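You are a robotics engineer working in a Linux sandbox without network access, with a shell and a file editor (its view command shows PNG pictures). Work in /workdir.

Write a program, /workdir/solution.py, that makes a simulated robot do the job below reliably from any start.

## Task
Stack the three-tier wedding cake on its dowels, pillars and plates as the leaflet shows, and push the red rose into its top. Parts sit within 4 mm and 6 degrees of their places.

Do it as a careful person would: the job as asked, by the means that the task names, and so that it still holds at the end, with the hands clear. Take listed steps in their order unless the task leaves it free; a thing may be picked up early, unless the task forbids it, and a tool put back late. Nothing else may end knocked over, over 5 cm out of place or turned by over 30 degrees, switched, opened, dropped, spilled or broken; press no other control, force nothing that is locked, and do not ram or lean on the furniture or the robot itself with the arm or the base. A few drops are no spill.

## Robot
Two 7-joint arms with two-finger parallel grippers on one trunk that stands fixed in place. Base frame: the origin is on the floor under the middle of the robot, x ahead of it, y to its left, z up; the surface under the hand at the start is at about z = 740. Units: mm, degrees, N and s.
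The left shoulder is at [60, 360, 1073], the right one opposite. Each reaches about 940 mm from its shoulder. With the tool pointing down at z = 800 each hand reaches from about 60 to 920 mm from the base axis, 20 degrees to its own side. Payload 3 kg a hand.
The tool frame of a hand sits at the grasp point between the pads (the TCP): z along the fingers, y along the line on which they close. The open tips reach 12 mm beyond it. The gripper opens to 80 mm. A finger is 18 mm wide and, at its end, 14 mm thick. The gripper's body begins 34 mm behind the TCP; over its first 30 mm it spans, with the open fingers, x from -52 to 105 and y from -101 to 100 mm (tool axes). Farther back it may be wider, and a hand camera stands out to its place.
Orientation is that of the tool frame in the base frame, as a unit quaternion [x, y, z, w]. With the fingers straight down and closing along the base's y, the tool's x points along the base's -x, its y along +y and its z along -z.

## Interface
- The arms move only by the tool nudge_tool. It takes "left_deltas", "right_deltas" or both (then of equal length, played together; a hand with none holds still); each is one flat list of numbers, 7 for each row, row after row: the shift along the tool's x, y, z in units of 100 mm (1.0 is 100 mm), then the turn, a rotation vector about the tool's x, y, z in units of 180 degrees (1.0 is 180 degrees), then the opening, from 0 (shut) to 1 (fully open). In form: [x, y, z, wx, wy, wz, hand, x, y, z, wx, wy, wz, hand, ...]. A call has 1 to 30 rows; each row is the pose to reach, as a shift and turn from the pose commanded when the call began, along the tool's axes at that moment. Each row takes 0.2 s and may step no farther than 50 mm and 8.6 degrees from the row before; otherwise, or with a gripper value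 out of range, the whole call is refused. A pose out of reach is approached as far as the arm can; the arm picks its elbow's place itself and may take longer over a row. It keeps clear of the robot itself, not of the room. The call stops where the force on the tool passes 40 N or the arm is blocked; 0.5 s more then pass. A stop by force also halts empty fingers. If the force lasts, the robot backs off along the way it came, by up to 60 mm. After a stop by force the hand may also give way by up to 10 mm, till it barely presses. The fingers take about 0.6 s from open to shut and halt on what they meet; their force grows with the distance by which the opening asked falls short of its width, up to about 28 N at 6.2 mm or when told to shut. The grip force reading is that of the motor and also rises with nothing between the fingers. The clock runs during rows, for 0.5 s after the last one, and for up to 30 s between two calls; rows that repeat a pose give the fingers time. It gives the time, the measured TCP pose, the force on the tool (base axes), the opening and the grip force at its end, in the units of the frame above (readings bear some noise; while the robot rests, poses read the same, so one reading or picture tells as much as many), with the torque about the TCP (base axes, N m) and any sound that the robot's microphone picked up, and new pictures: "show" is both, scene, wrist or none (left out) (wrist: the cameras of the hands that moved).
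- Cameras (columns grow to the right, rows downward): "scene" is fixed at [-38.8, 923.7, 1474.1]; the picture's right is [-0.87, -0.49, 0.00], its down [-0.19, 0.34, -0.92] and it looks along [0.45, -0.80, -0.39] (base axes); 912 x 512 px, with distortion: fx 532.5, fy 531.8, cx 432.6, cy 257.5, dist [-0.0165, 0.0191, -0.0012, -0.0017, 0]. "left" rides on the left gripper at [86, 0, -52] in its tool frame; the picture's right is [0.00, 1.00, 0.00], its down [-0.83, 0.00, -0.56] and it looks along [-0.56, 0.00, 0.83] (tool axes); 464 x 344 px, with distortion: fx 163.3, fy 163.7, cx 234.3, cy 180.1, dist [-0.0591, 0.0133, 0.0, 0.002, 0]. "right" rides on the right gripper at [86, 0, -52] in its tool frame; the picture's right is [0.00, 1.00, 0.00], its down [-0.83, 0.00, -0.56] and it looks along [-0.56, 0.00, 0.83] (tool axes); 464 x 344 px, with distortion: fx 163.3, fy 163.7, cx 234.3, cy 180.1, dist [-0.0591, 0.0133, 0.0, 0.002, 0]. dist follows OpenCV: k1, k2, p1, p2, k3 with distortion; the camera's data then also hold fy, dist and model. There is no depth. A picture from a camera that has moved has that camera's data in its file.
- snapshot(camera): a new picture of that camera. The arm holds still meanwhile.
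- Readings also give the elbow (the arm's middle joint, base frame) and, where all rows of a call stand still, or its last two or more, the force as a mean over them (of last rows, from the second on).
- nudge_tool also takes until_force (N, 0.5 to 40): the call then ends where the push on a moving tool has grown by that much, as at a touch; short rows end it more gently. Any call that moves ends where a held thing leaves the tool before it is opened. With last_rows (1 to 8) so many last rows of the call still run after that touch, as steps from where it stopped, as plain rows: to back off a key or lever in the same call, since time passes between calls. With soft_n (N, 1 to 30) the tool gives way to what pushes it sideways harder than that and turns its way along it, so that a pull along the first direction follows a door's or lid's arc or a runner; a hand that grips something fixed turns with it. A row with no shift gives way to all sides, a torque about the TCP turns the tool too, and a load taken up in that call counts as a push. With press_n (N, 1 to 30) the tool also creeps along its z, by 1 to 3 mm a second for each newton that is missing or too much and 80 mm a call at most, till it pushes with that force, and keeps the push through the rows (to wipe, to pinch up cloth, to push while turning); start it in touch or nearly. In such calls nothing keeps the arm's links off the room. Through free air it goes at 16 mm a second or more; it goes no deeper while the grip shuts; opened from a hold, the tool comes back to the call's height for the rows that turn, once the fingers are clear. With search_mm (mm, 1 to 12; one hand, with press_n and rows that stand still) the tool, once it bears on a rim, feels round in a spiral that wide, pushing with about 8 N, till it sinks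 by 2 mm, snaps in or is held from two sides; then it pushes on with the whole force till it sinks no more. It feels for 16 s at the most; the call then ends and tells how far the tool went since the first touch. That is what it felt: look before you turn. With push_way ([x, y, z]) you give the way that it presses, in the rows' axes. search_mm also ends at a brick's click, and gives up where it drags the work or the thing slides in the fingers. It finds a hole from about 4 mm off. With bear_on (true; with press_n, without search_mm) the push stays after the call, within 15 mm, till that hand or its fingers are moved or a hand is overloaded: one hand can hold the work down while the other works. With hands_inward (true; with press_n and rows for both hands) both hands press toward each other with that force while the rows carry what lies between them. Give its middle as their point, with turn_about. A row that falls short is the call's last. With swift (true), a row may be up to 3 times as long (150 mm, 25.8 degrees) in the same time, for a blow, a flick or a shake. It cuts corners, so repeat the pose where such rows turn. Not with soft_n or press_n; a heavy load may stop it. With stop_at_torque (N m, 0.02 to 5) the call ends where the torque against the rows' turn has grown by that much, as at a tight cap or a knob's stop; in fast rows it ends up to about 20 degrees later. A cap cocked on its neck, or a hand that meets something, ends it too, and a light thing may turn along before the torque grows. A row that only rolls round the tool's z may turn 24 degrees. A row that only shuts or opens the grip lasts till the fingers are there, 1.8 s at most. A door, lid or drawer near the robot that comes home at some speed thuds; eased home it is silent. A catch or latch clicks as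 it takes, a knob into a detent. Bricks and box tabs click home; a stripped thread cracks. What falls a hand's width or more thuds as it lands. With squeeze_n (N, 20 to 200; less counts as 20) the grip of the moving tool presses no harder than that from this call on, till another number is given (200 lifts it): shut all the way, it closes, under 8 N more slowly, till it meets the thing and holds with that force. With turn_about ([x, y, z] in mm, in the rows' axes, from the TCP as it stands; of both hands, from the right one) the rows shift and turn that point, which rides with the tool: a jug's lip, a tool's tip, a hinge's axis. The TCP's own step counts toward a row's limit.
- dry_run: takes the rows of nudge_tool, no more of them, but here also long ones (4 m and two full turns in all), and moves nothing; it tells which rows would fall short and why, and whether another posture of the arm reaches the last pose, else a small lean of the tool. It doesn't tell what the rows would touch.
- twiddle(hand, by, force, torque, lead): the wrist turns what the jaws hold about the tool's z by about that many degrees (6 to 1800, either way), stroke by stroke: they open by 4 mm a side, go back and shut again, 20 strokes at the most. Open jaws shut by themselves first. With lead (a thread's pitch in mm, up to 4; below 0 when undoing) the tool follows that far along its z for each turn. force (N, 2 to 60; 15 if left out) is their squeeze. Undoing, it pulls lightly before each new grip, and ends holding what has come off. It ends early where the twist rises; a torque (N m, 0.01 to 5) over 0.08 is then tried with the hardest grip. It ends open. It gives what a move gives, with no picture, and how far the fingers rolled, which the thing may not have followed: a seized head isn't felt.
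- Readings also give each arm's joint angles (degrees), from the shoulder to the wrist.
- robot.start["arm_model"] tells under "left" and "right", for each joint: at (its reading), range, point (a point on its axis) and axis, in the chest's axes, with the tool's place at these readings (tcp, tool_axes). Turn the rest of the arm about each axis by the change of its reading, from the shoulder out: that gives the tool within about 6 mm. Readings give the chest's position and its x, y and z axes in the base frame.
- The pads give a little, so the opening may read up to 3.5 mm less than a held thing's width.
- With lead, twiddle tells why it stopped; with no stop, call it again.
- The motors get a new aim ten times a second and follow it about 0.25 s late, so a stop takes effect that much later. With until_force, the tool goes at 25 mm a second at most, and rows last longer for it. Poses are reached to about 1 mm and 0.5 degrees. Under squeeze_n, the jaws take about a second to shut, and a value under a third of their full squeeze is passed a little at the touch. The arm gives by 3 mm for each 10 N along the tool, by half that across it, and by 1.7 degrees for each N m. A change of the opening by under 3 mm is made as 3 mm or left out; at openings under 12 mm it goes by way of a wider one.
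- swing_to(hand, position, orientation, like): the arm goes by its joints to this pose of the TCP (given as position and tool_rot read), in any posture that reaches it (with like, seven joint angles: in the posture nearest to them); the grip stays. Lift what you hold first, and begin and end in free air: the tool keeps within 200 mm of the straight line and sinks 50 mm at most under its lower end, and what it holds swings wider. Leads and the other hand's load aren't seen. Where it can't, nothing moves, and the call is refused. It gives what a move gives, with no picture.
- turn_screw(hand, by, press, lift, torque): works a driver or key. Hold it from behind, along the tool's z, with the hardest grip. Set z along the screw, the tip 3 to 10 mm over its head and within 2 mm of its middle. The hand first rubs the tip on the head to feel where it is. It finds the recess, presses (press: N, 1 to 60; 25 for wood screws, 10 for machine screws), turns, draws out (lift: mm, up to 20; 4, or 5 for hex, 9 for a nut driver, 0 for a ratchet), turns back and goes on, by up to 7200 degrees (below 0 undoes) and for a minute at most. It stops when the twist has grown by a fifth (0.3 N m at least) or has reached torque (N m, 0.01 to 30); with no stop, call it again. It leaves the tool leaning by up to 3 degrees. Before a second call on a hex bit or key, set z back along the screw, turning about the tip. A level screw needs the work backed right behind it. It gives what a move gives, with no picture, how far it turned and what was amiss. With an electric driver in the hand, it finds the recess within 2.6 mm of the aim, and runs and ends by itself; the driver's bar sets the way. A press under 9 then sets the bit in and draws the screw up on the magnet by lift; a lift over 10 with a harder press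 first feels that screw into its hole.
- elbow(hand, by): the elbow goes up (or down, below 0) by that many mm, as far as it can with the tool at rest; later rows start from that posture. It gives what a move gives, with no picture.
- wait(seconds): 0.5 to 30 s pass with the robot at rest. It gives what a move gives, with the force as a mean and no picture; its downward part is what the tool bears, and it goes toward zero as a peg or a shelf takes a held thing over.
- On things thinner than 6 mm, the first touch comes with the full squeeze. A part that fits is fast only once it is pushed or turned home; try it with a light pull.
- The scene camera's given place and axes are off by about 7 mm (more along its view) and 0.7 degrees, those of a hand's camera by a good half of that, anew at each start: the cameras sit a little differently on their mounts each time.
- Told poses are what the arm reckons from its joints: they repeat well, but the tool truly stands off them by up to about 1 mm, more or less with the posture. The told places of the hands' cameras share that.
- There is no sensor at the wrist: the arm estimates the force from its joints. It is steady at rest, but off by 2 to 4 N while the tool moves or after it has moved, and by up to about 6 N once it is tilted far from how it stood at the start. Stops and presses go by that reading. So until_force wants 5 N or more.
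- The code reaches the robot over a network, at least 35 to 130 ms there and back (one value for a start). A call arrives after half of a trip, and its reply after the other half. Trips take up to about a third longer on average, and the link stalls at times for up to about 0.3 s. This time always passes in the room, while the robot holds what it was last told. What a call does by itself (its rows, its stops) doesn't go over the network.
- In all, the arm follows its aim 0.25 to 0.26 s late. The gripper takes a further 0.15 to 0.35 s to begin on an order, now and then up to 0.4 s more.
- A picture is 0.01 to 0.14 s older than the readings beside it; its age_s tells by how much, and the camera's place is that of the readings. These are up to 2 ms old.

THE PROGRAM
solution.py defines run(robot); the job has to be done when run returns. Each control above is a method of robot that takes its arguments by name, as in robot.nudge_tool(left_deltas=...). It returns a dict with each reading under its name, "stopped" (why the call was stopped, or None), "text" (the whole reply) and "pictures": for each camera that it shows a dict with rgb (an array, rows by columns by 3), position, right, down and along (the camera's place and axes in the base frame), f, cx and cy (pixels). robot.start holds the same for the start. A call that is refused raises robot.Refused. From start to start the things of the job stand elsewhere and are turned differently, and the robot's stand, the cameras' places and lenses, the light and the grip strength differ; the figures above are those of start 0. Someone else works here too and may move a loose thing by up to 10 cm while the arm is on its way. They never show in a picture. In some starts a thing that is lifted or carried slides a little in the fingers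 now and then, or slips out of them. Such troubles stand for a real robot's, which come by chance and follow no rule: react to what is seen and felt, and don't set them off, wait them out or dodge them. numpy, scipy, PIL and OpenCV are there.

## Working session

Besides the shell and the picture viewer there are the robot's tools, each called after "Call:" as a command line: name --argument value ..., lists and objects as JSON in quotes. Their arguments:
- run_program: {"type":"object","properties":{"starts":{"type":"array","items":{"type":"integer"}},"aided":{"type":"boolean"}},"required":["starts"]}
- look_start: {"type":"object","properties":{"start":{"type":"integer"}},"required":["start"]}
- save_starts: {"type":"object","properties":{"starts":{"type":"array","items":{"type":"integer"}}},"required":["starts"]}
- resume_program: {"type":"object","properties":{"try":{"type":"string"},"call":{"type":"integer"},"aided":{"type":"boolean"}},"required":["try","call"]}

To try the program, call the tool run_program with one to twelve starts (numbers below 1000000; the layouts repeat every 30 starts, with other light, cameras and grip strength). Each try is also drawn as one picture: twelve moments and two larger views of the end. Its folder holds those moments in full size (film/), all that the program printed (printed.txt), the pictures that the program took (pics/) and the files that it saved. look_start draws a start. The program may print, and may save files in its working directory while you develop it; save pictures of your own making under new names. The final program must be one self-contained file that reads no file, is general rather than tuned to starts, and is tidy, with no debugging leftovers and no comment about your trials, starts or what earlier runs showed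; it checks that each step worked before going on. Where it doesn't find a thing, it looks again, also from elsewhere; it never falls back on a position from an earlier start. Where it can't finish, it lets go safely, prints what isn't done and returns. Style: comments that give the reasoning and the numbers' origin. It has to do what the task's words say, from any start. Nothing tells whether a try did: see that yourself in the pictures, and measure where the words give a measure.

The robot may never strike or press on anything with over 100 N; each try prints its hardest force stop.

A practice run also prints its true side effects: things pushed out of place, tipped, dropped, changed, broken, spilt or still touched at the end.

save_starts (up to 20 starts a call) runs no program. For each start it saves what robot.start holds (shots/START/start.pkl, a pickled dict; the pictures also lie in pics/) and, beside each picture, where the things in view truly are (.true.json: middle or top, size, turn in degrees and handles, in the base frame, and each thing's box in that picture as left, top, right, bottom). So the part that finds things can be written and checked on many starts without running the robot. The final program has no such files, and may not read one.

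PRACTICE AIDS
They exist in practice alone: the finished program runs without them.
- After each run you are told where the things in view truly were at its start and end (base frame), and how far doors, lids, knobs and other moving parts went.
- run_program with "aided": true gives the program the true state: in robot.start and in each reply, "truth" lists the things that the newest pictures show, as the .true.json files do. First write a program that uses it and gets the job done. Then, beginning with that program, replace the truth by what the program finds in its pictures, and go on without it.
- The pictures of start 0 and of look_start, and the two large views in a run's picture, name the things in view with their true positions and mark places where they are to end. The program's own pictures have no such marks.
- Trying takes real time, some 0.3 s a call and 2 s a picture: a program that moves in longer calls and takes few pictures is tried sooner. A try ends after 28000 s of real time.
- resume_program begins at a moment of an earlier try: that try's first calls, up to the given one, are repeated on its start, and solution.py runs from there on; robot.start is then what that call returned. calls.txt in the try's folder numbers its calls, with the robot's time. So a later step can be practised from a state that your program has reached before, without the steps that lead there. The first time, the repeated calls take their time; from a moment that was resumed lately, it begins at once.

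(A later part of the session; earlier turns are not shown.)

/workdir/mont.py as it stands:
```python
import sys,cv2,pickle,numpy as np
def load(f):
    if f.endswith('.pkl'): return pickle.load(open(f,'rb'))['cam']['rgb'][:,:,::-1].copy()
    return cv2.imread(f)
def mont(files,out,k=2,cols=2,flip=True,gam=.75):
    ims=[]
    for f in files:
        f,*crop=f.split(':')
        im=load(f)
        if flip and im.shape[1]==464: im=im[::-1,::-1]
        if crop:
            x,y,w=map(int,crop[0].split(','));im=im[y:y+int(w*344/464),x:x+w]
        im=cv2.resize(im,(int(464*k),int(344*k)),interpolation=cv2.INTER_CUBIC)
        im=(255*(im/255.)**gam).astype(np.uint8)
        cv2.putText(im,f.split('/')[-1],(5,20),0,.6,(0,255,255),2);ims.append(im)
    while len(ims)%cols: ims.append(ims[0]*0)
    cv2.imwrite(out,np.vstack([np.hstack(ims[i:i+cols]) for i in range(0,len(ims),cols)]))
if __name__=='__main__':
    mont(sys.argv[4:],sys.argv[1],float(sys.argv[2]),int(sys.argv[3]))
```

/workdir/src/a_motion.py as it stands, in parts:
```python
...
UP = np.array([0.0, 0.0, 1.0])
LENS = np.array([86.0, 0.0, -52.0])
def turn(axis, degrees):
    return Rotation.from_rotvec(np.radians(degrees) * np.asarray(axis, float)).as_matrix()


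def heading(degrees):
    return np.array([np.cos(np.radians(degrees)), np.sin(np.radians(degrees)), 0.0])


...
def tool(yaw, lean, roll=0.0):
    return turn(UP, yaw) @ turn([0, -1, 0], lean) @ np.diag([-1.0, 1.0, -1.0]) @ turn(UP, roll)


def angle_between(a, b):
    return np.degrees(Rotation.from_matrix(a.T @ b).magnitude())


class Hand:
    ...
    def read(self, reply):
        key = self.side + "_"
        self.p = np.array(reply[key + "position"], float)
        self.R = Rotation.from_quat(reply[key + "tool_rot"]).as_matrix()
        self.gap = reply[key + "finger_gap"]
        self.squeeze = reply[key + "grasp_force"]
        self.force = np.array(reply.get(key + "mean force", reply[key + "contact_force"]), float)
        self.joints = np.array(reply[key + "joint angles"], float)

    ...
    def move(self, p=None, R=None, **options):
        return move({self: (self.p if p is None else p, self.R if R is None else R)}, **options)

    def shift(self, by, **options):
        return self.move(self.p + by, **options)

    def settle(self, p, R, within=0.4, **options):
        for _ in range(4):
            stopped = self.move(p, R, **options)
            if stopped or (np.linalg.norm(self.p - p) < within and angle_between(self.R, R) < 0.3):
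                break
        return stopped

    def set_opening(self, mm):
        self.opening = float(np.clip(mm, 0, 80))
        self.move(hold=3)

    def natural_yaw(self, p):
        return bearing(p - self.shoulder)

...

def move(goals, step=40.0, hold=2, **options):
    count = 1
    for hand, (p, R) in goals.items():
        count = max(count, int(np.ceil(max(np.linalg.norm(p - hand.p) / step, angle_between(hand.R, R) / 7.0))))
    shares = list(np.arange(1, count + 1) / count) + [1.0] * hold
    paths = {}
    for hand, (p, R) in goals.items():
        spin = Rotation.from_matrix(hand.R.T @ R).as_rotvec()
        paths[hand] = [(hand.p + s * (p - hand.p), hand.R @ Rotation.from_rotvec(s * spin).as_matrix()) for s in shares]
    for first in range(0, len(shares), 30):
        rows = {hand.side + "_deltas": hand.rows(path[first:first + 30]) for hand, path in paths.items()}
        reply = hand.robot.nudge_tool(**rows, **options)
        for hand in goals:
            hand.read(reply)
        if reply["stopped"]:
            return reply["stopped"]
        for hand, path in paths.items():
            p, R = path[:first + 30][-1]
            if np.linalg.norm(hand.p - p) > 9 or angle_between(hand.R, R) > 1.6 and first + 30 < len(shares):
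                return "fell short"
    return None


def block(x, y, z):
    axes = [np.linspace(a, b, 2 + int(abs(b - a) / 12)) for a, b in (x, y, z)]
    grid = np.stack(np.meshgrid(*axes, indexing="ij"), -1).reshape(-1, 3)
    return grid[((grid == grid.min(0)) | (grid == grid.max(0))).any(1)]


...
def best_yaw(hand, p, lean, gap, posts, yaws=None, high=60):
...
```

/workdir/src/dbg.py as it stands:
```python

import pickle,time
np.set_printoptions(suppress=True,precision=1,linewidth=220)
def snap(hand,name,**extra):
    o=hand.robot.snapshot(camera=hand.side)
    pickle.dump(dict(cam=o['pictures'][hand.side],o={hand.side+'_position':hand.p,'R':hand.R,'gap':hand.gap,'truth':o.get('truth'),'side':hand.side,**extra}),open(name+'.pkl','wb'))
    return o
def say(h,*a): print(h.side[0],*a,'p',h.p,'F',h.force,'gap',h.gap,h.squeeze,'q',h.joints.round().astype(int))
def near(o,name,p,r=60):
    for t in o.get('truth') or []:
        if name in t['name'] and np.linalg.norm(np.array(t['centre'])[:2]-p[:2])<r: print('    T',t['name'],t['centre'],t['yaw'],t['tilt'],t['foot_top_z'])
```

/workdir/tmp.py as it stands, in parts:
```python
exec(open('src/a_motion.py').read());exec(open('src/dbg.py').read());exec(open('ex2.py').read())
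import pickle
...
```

```bash
cd /workdir; sed -n 62,90p runs/022_start3/printed.txt | cut -c1-170; sed -n 372,415p runs/022_start3/calls.txt | cut -c1-150
```

```text
    T short cake dowel [829.0, 51.0, 1033.0] -88.0 0 [990.0, 1076.0]
r probe 0 0 -0.4 p [ 829.    50.6 1053.2] F [-0.8  1.7 -0.2] gap 7.8 41.8 q [ 38  50 -17  60  18  37  -8]
r down None p [ 828.5   51.2 1006.1] F [-1.3  0.3  0.7] gap 7.8 42.1 q [ 38  52 -16  63  19  32  -9]
    T short cake dowel [829.0, 51.0, 966.0] -88.0 0 [923.0, 1009.0]
d1 right [30.  47.7 28.  12.8  6.1]
    T short cake dowel [830.0, -115.0, 797.0] -90.0 0 [754.0, 840.0]
r pick None p [ 830.1 -115.   832.7] F [ 0.6  1.6 -2.1] gap 23.0 0.1 q [ 17  55   0  77  36  26 -60]
r lifted None p [ 829.8 -114.6 1103. ] F [-1.1  0.2  0.5] gap 7.8 42.0 q [ 21  36  -8  72  27  50 -46]
r hover None [ 778.    21.6 1068. ] p [ 778.5   21.6 1068.2] F [-1.1 -1.2  0.5] gap 7.8 41.8 q [ 40  36 -16  78  14  37  -8]
    T short cake dowel [778.0, 22.0, 1031.0] -110.0 0 [988.0, 1074.0]
r probe 0 0 -0.1 p [ 778.5   21.8 1053.6] F [-0.1 -0.3  0.2] gap 7.8 42.0 q [ 40  37 -16  79  14  36  -8]
r down None p [ 778.1   21.3 1005.9] F [ 0.4 -0.2  1.2] gap 7.8 41.7 q [ 40  40 -16  82  17  30 -10]
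    T short cake dowel [778.0, 21.0, 966.0] -110.0 0 [923.0, 1009.0]
d2 right [30.  46.6 31.5 12.3  6.1]
    T short cake dowel [880.0, -115.0, 797.0] -90.0 0 [754.0, 840.0]
r pick None p [ 879.8 -115.7  833.1] F [0.2 0.3 0.3] gap 23.0 0.1 q [ 16  66  -1  56  29  34 -51]
r lifted None p [ 880.  -114.3 1103. ] F [ 1.  -0.2  1. ] gap 7.8 42.7 q [ 16  51  -4  45  21  60 -39]
r hover None [ 778.    80.4 1068. ] p [ 778.5   80.5 1067.6] F [ 0.3 -1.   0.8] gap 7.8 42.0 q [ 41  43 -14  67  14  41  -7]
    T short cake dowel [779.0, 81.0, 1032.0] -105.0 0 [989.0, 1075.0]
r probe 0 0 0.1 p [ 778.1   80.3 1054. ] F [ 1.1 -1.1  1.1] gap 7.8 42.3 q [ 41  44 -14  68  14  40  -6]
r down stopped in row 7 (right hand): the force on the tool changed by as much as was asked; the commanded pose now lies on the row's line, as far along as the tool got p
    T short cake dowel [779.0, 81.0, 966.0] -105.0 0 [923.0, 1009.0]
l0 left [ 30.   27.  -21.9  11.   11.1]
    T short cake pillar [630.0, -10.0, 772.0] -90.0 0 [750.0, 795.0]
l pick None p [630.2  -9.8 783.2] F [ 1.3  1.1 -0.7] gap 36.7 0.1 q [  3  54  40  98 -84  54 118]
l lifted None p [ 628.7   -9.3 1056.5] F [0.6 0.1 0.3] gap 20.4 41.7 q [-10  30  59  99 -61  67  97]
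l hover None [ 829.   51. 1052.] p [ 829.2   51.6 1051.8] F [ 1.4 -0.3  0.2] gap 20.4 42.0 q [-15  57  62  70 -62  52  26]
    T short cake pillar [829.0, 52.0, 1041.0] -139.0 0 [1019.0, 1064.0]
l probe 0 0 -0.1 p [ 829.4   51.1 1037.3] F [ 1.7 -1.7 -1.4] gap 20.4 41.9 q [-15  58  61  71 -62  50  27]
372 542.9 s nudge_tool
373 544.0 s nudge_tool
374 546.0 s nudge_tool
375 549.0 s nudge_tool
376 550.8 s nudge_tool
377 552.5 s nudge_tool
378 552.7 s snapshot
379 554.2 s nudge_tool
380 556.1 s nudge_tool
381 558.1 s nudge_tool
382 559.3 s nudge_tool
383 559.4 s snapshot
384 561.4 s nudge_tool
385 562.5 s nudge_tool
386 563.7 s nudge_tool
387 564.9 s nudge_tool
388 566.6 s nudge_tool
389 566.7 s snapshot
390 568.3 s nudge_tool
391 570.5 s nudge_tool
392 572.2 s nudge_tool
393 573.4 s nudge_tool
394 574.6 s nudge_tool
395 575.7 s nudge_tool
396 576.9 s nudge_tool
397 577.0 s snapshot
398 578.2 s nudge_tool
399 579.3 s nudge_tool
400 580.5 s nudge_tool
401 581.7 s nudge_tool
402 583.4 s nudge_tool
403 586.4 s nudge_tool
404 588.0 s nudge_tool
405 589.8 s nudge_tool
406 589.8 s snapshot
407 591.2 s nudge_tool
408 593.2 s nudge_tool
409 595.1 s nudge_tool
410 596.3 s nudge_tool
411 597.5 s nudge_tool
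412 598.6 s nudge_tool
413 598.7 s snapshot
414 600.7 s nudge_tool
415 601.9 s nudge_tool
```

View /workdir/runs/022_start3/film.png

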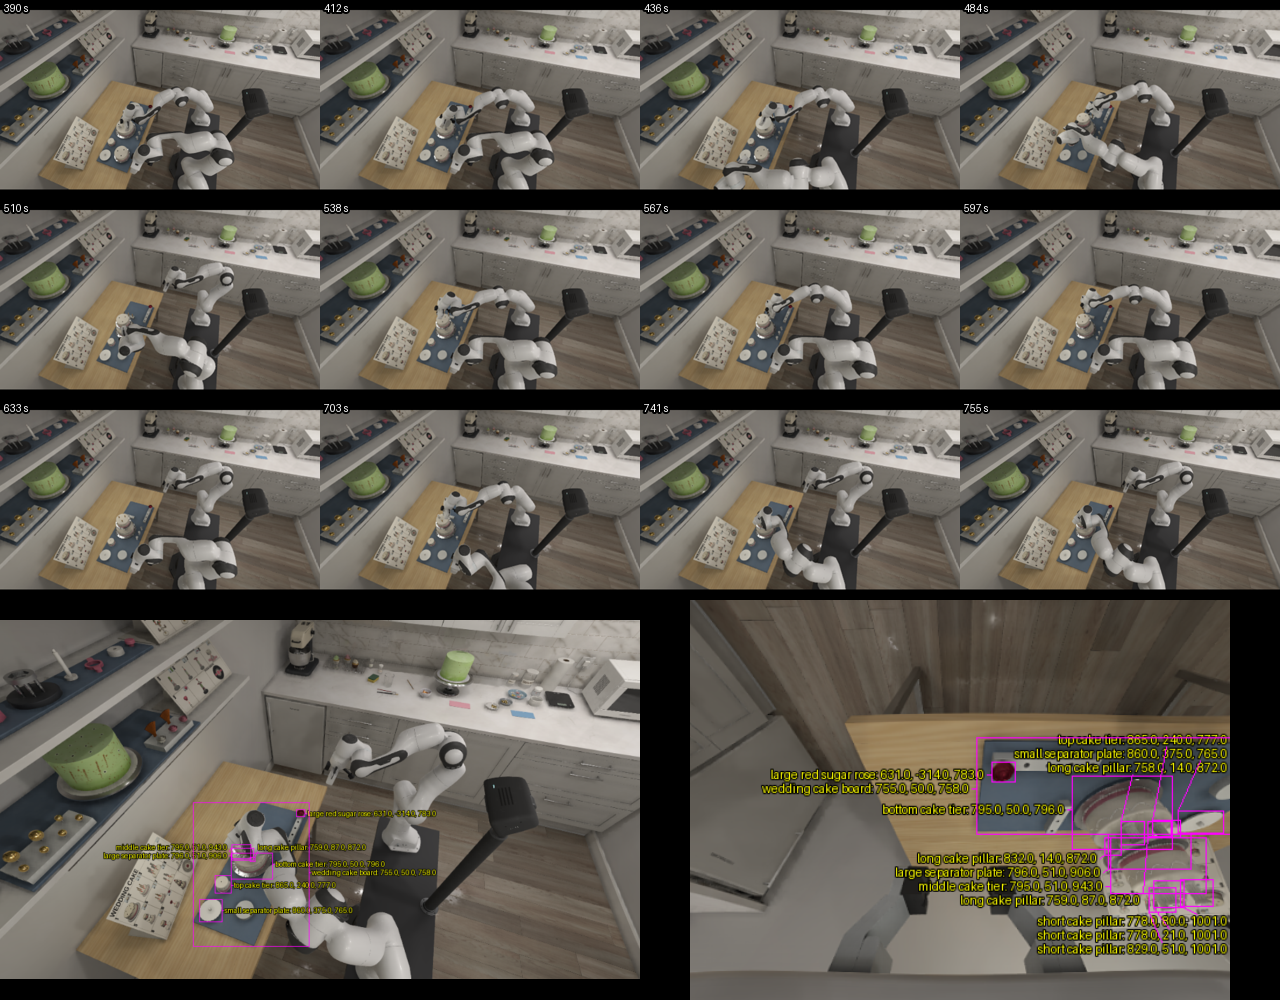

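```bash
cd /workdir; D=runs/004_start3; python3 mont.py v/a.png 1.0 3 shots/5/pics/000_left.png shots/5/pics/000_right.png $D/r0.pkl $D/r1.pkl $D/r3.pkl $D/r6.pkl $D/l0.pkl $D/l2.pkl $D/l5.pkl; grep -n "def run" -A25 $D/solution.py | cut -c1-260
```

```text
77:def run(robot):
78-    L=Arm(robot,'left');Rr=Arm(robot,'right')
79-    for i,(c,R) in enumerate(VL): L.look(c,R,f'l{i}')
80-    L.move([750,400,1000],tool(0,20,180));L.roll(-180)
81-    L.move([820,500,950],tool(-70,20))
82-    L.look([820,535,790],tool(-75,30),'m0')
83-    L.look([760,530,775],tool(-90,30),'m1')
84-    L.look([700,520,775],tool(-90,30),'m2')
85-    L.move([600,450,1000],tool(0,0))
86-    for i,(c,R) in enumerate([([640,-180,1000],tool(15,-10,0)),([700,-30,1000],tool(25,20,0)),([740,-60,1000],tool(25,20,-80)),([780,30,1020],tool(28,34,-180)),([830,-130,980],tool(15,34,-180)),([830,-255,900],tool(8,34,-180)),([690,-240,1000],tool(8,25,-18
87-        Rr.look(c,R,f'r{i}')
88-    Rr.move([700,-400,1000],tool(0,10,-180));Rr.roll(180)
89-    Rr.move([780,-420,950],tool(70,20))
90-    Rr.look([800,-470,775],tool(75,30),'s0')
91-    Rr.look([630,-490,785],tool(90,30),'s1')
92-    Rr.by([0,0,150])
```

View /workdir/v/a.png

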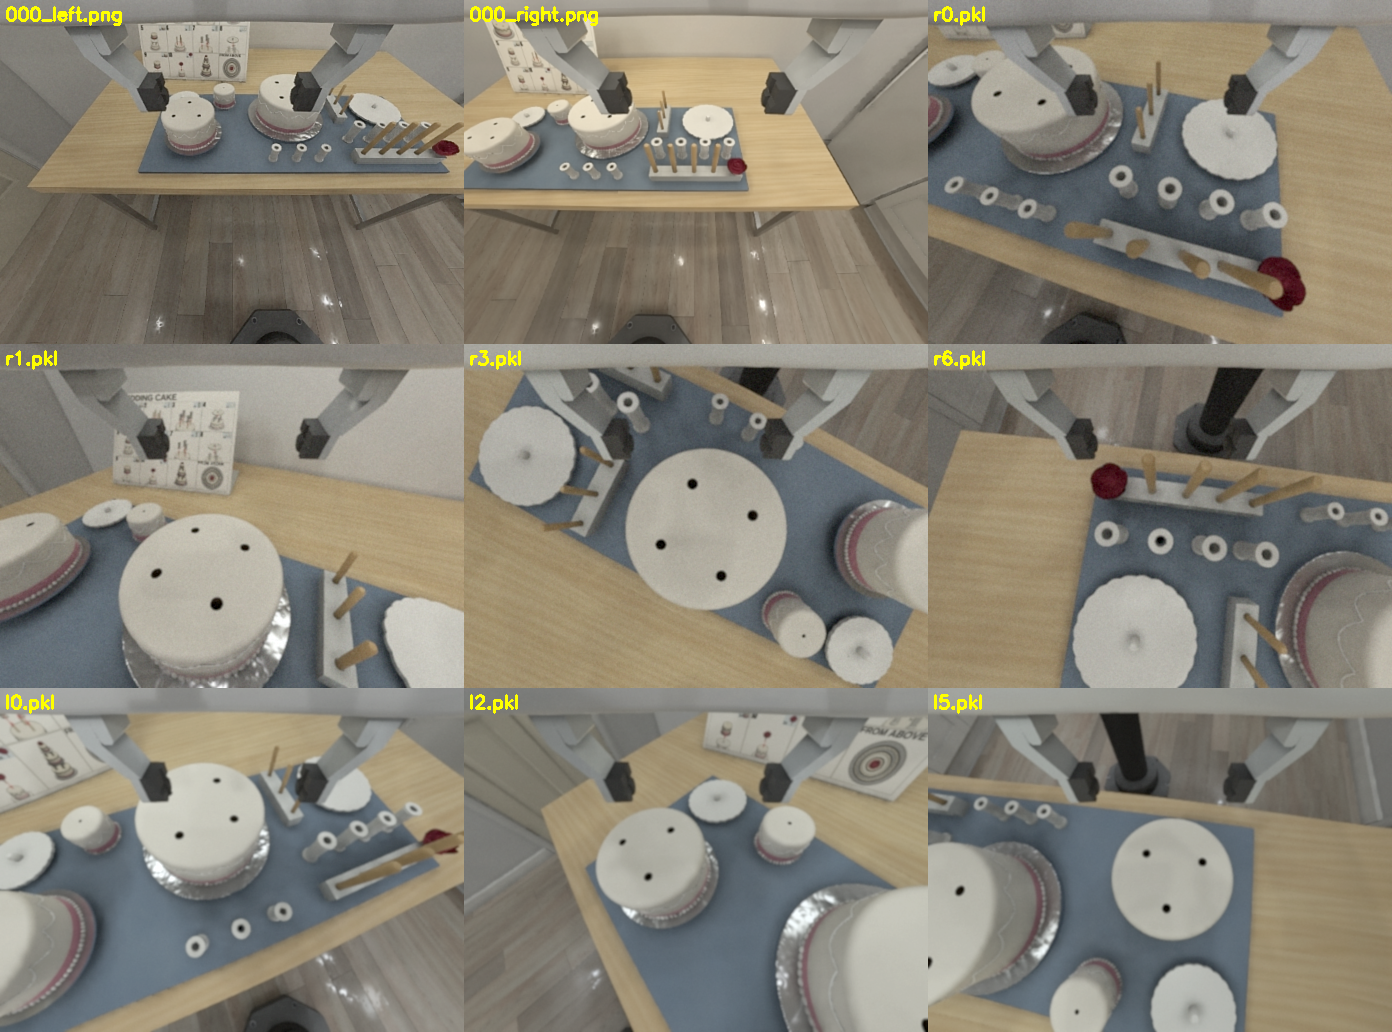

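```bash
cd /workdir; python3 - <<'E'
s=open('src/a_motion.py').read()
a=s.index('def move(goals');b=s.index('def block(')
s=s[:a]+'''def move(routes, step=45.0, hold=2, **options):
    hands = list(routes)
    paths = {hand: [(hand.p, hand.R)] for hand in hands}
    for leg in zip(*routes.values()):
        starts = [paths[hand][-1] for hand in hands]
        count = max(np.linalg.norm(b[0] - a[0]) / (b[2:] or [step])[0] for a, b in zip(starts, leg))
        count = int(np.ceil(max(count, *(angle_between(a[1], b[1]) / 7.5 for a, b in zip(starts, leg)), 0.1)))
        for hand, a, b in zip(hands, starts, leg):
            spin = Rotation.from_matrix(a[1].T @ b[1]).as_rotvec()
            paths[hand] += [(a[0] + s * (b[0] - a[0]), a[1] @ Rotation.from_rotvec(s * spin).as_matrix()) for s in np.arange(1, count + 1) / count]
    paths = {hand: path[1:] + path[-1:] * hold for hand, path in paths.items()}
    total = len(paths[hands[0]])
    for first in range(0, total, 30):
        rows = {hand.side + "_deltas": hand.rows(path[first:first + 30]) for hand, path in paths.items()}
        reply = hands[0].robot.nudge_tool(**rows, **options)
        for hand in hands:
            hand.read(reply)
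        if reply["stopped"]:
            return reply["stopped"]
        for hand, path in paths.items():
            p, R = path[:first + 30][-1]
            more = first + 30 < total
            if np.linalg.norm(hand.p - p) > (4 if more else 9) or angle_between(hand.R, R) > (1 if more else 3):
                return "fell short"
    return None


'''+s[b:]
s=s.replace("return move({self: (self.p if p is None else p, self.R if R is None else R)}, **options)","return self.follow([(self.p if p is None else p, self.R if R is None else R)], **options)\n\n    def follow(self, route, **options):\n        return move({self: route}, **options)")
s=s.replace('''    def natural_yaw''','''    def roll(self, degrees):
        steps = np.linspace(0, degrees, 1 + int(np.ceil(abs(degrees) / 22.5)))[1:]
        rows = self.rows([(self.p, self.R @ turn(UP, a)) for a in steps[:len(steps) // 2]])
        rows = [v for a in steps for v in (0, 0, 0, 0, 0, a / 180, self.opening / 80)]
        self.read(self.robot.nudge_tool(**{self.side + "_deltas": [float(v) for v in rows]}))

    def natural_yaw''').replace('''        rows = self.rows([(self.p, self.R @ turn(UP, a)) for a in steps[:len(steps) // 2]])
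''','')
s=s.replace('''        self.gap = reply''','''        self.clock = reply["clock"]
        self.gap = reply''')
open('src/m2.py','w').write(s)
E
cat > ex6.py <<'E'
A=np.array
NAMES={'D':'long cake dowel','L':'long cake pillar','d':'short cake dowel','l':'short cake pillar','P':'large separator','p':'small separator','t':'top cake','r':'rose','m':'middle cake'}
def world():
    W={'bottom':[795,50,842,91],'board':[795,50,754,115],'mid':[700,320,844,66],'midb':[700,320,776,77],'top':[865,240,804,35],'P':[830,-255,766,82],'p':[860,375,766,54],'rose':[631,-314,811,23],'mat':[750,0,750,2000]}
    for i in range(4): W['D%d'%i]=[630,-115-48*i,874,6];W['L%d'%i]=[697,-115-62*i,810,14]
    for i in range(3): W['d%d'%i]=[780+50*i,-115,840,4.5];W['l%d'%i]=[630,110-60*i,795,11.5]
    return W
def plan(h,W,key,pick,place,gap,skip=(),leans=(30,25,35,20),dyaw=None):
    posts=[v for k,v in W.items() if k!=key];posts2=[v for k,v in W.items() if k!=key and k not in skip];best=(-1e9,)
    for i,lean in enumerate(leans):
        if dyaw is None:
            a=best_yaw(h,pick,lean,gap+14,posts);b=best_yaw(h,place,lean,gap+8,posts2)
        else:
            a,b=max((((best_yaw(h,pick,lean,gap+14,posts,[y]),best_yaw(h,place,lean,gap+8,posts2,[y+d]))) for y in np.arange(-75,76,7.5) for d in dyaw),key=lambda t:min(t[0][0],t[1][0]))
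        s=min(a[0],b[0])+.2*max(a[0],b[0])-.5*i
        if s>best[0]: best=(s,lean,a[1],b[1],a[0],b[0])
        if min(a[0],b[0])>8:break
    print(key,'t',h.clock,np.round(best[1:],1));return best[1:4]
def truth(o,name,p):
    ts=[t for t in o.get('truth') or [] if name in t['name']]
    ts.sort(key=lambda t:np.linalg.norm(A(t['centre'])-p))
    return ts[0] if ts else None
def tshow(t): return t and (t['centre'],t['yaw'],t['tilt'])
def park(h,x=470,y=300):
    z=max(1080,h.p[2]);h.follow([(A([h.p[0]-20,h.p[1],z]),h.R),(A([x,y*h.sign,z]),tool(0,5))])
def cam(c,yaw,lean,roll=0):
    R=tool(yaw,lean,roll);return A(c,float)-R@LENS,R
def survey(h):
    s=h.sign;n=h.side[0]
    for i,(c,yaw,lean,roll) in enumerate([([620,260*s,1010],-10*s,-8,0),([660,40*s,1000],-28*s,8,0),([720,130*s,1000],-25*s,25,-90*s),([790,20*s,1000],-25*s,34,180),([790,240*s,1000],-10*s,30,180)]):
        p,R=cam(c,yaw,lean,roll)
        if i in(2,3):h.roll(-90*s)
        st=h.move(p,R);snap(h,'S%s%d'%(n,i));say(h,'survey',st,h.clock)
    h.roll(180*s)
def insert(h,hover,R,entry):
    for dx,dy in[(0,0)]+[(1.8*np.cos(a),1.8*np.sin(a)) for a in np.radians([0,180,60,240,120,300])]:
        h.settle(hover+[dx,dy,0]-(entry-2)*UP,R,within=.6);z=h.p[2];h.shift(-6*UP,step=2);lag=h.p[2]-z+6
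        if lag<1.5: return True
        say(h,'probe',dx,dy,round(lag,1));h.shift(7*UP)
def pick(h,W,k,down,w,below,lean,y0,zc,grip=0,extra=14):
    "zc: top - centre"
    R=tool(y0,lean);h.opening=min(80,w+extra);safe=max(v[2] for v in W.values())
    for n in range(3):
        g=A(W[k][:3],float)-down*UP
        z=max(safe+45,g[2]+110);side=A([-np.sin(np.radians(y0)),np.cos(np.radians(y0)),0])*h.sign
        first=g+100*UP+75*side+25*heading(y0);R1=tool(y0-20*h.sign,lean-15)
        h.follow([(A([*h.p[:2],max(z,h.p[2])]),h.R),(A([*first[:2],max(z,first[2])]),R1),(first,R1)]);snap(h,k+'a')
        h.move(g+65*UP,R);t=truth(snap(h,k+'b'),NAMES[k[0]],A(W[k][:3])-zc*UP)
        if t and np.linalg.norm(A(t['centre'][:2])-W[k][:2])>2.5: print('MOVED',k,tshow(t));W[k][:2]=t['centre'][:2];continue
        break
    h.settle(g,R,step=20,within=.6);h.set_opening(grip);say(h,'gripped');return g,R
def carry(h,W,k,g,below,hover,R1,zc,down):
    safe=max(v[2] for kk,v in W.items() if kk!=k)+below+25;safe=max(safe,hover[2]+20)
    s=h.follow([(h.p+30*UP,h.R,15),(A([*h.p[:2],safe]),h.R),(A([*hover[:2],safe]),R1),(hover,R1,25)])
    if s:print('STOP',s)
    o=snap(h,k+'c');t=truth(o,NAMES[k[0]],h.p);e=t and A(t['centre'])-(h.p+(down-zc)*UP)
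    print('  held',tshow(t),'err',e,'gap',h.gap)
    if s or h.gap<3 or (t and (np.linalg.norm(e)>2.2 or t['tilt']>1)):
        print('TROUBLE');o=h.robot.snapshot(camera='scene');print([(t['name'],tshow(t)) for t in o['truth'] if NAMES[k[0]] in t['name']])
    return t
def scene(h,name):
    o=h.robot.snapshot(camera='scene');pickle.dump(dict(cam=o['pictures']['scene'],o={'p':h.p,'R':h.R,'truth':o.get('truth')}),open(name+'.pkl','wb'))
def level(h,W,lv,c,a0):
    n,ring,D,P=(4,52,'D','L') if lv==0 else (3,34,'d','l');top=c[2]
    holes=sorted([c+ring*heading(a0+360/n*i) for i in range(n)],key=lambda p:-p[0]-.3*p[1])
    dl,dr,dp,pl,pr=(120,6,45,60,14) if lv==0 else (86,4.5,30,45,11.5)
    for K,ln,r,down,entry,seat in((D,dl,dr,7,top,top+dp),(P,pl,pr,12,top+dp,top+pl)):
        for i,hp in enumerate(holes):
            k=K+str(i);place=A([*hp[:2],seat-down]);below=ln-down
            lean,y0,y1=plan(h,W,k,A(W[k][:3],float)-down*UP,place,2*r)
            g,R=pick(h,W,k,down,2*r,below,lean,y0,ln/2);R=tool(y1,lean);hover=A([*hp[:2],entry+below+10])
            t=carry(h,W,k,g,below,hover,R,ln/2,down)
            if i==1:scene(h,k+'s')
            if h.gap<3: print('LOST');return
            if t and t['tilt']>2:return
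            if t and np.linalg.norm(A(t['centre'])-(h.p+(down-ln/2)*UP))>2.2: e=A(t['centre'])-(h.p+(down-ln/2)*UP);hover-=e;place-=e
            if not insert(h,hover,R,10): print('MISSED');return
            s=h.shift(UP*(place[2]+1.5-h.p[2]),step=5,until_force=7)
            if s:say(h,'down',s[:30],h.p[2]-place[2])
            h.set_opening(2*r+8);h.shift(60*UP,step=20);print('  placed',tshow(truth(snap(h,k+'e'),NAMES[K],A([*hp[:2],seat-ln/2]))),hp);W[k]=[*hp[:2],seat,r]
    return True
def run(robot):
    r,l=Hand(robot,'right'),Hand(robot,'left');W=world()
    park(r,560,400);survey(l);park(l);survey(r)
    level(r,W,0,A([795.,50,842]),45)
E
cat src/m2.py src/dbg.py ex6.py > solution.py; cat > fake.py <<'E'
import pickle,numpy as np
from scipy.spatial.transform import Rotation as Rot
class Fake:
    class Refused(Exception):pass
    def __init__(s):
        s.start=pickle.load(open('/workdir/shots/0/start.pkl','rb'));s.o=dict(s.start);s.o['stopped']=None;s.n=0
    def nudge_tool(s,**k):
        s.n+=1
        for side in('left','right'):
            if side+'_deltas' in k:
                a=np.array(k[side+'_deltas']).reshape(-1,7);assert len(a)<=30;pa=np.zeros(7)
                for b in a:
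                    assert np.linalg.norm(b[:3]-pa[:3])<=.5,b;an=np.degrees((Rot.from_rotvec(pa[3:6]*np.pi).inv()*Rot.from_rotvec(b[3:6]*np.pi)).magnitude());assert an<=(24 if not b[:5].any() else 8.6),an;pa=b
                R=Rot.from_quat(s.o[side+'_tool_rot']);s.o[side+'_position']=s.o[side+'_position']+R.apply(a[-1,:3]*100);s.o[side+'_tool_rot']=(R*Rot.from_rotvec(a[-1,3:6]*np.pi)).as_quat();s.o[side+'_finger_gap']=max(10,a[-1,6]*80)
        s.o['clock']=round(s.o['clock']+len(a)*.2+.6,1);return dict(s.o)
    def snapshot(s,camera): return dict(pictures=s.start['pictures'])
    def wait(s,seconds): return dict(s.o)
if __name__=='__main__':
    import os,sys;sys.path.insert(0,'/workdir');import solution;os.makedirs('/tmp/f',exist_ok=True);os.chdir('/tmp/f');f=Fake();solution.run(f);print(f.n,f.o['clock'])
E
time python3 fake.py | tail -12
```

```text
r gripped p [ 697. -177.  798.] F [0. 0. 0.] gap 10 0.0 q [  3   0   1 116   0  63   3]
  held None err None gap 10
  placed None [831.8  13.2 842. ]
L2 t 163.2 [ 30.  -49.2  32.6  11.6  12.1]
r gripped p [ 697. -239.  798.] F [0. 0. 0.] gap 10 0.0 q [  3   0   1 116   0  63   3]
  held None err None gap 10
  placed None [758.2  86.8 842. ]
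L3 t 184.8 [30.  -9.7 28.1  8.3 12.1]
r gripped p [ 697. -301.  798.] F [0. 0. 0.] gap 10 0.0 q [  3   0   1 116   0  63   3]
  held None err None gap 10
  placed None [758.2  13.2 842. ]
98 206.2
real	0m1.278s
user	0m1.237s
sys	0m0.098s
```

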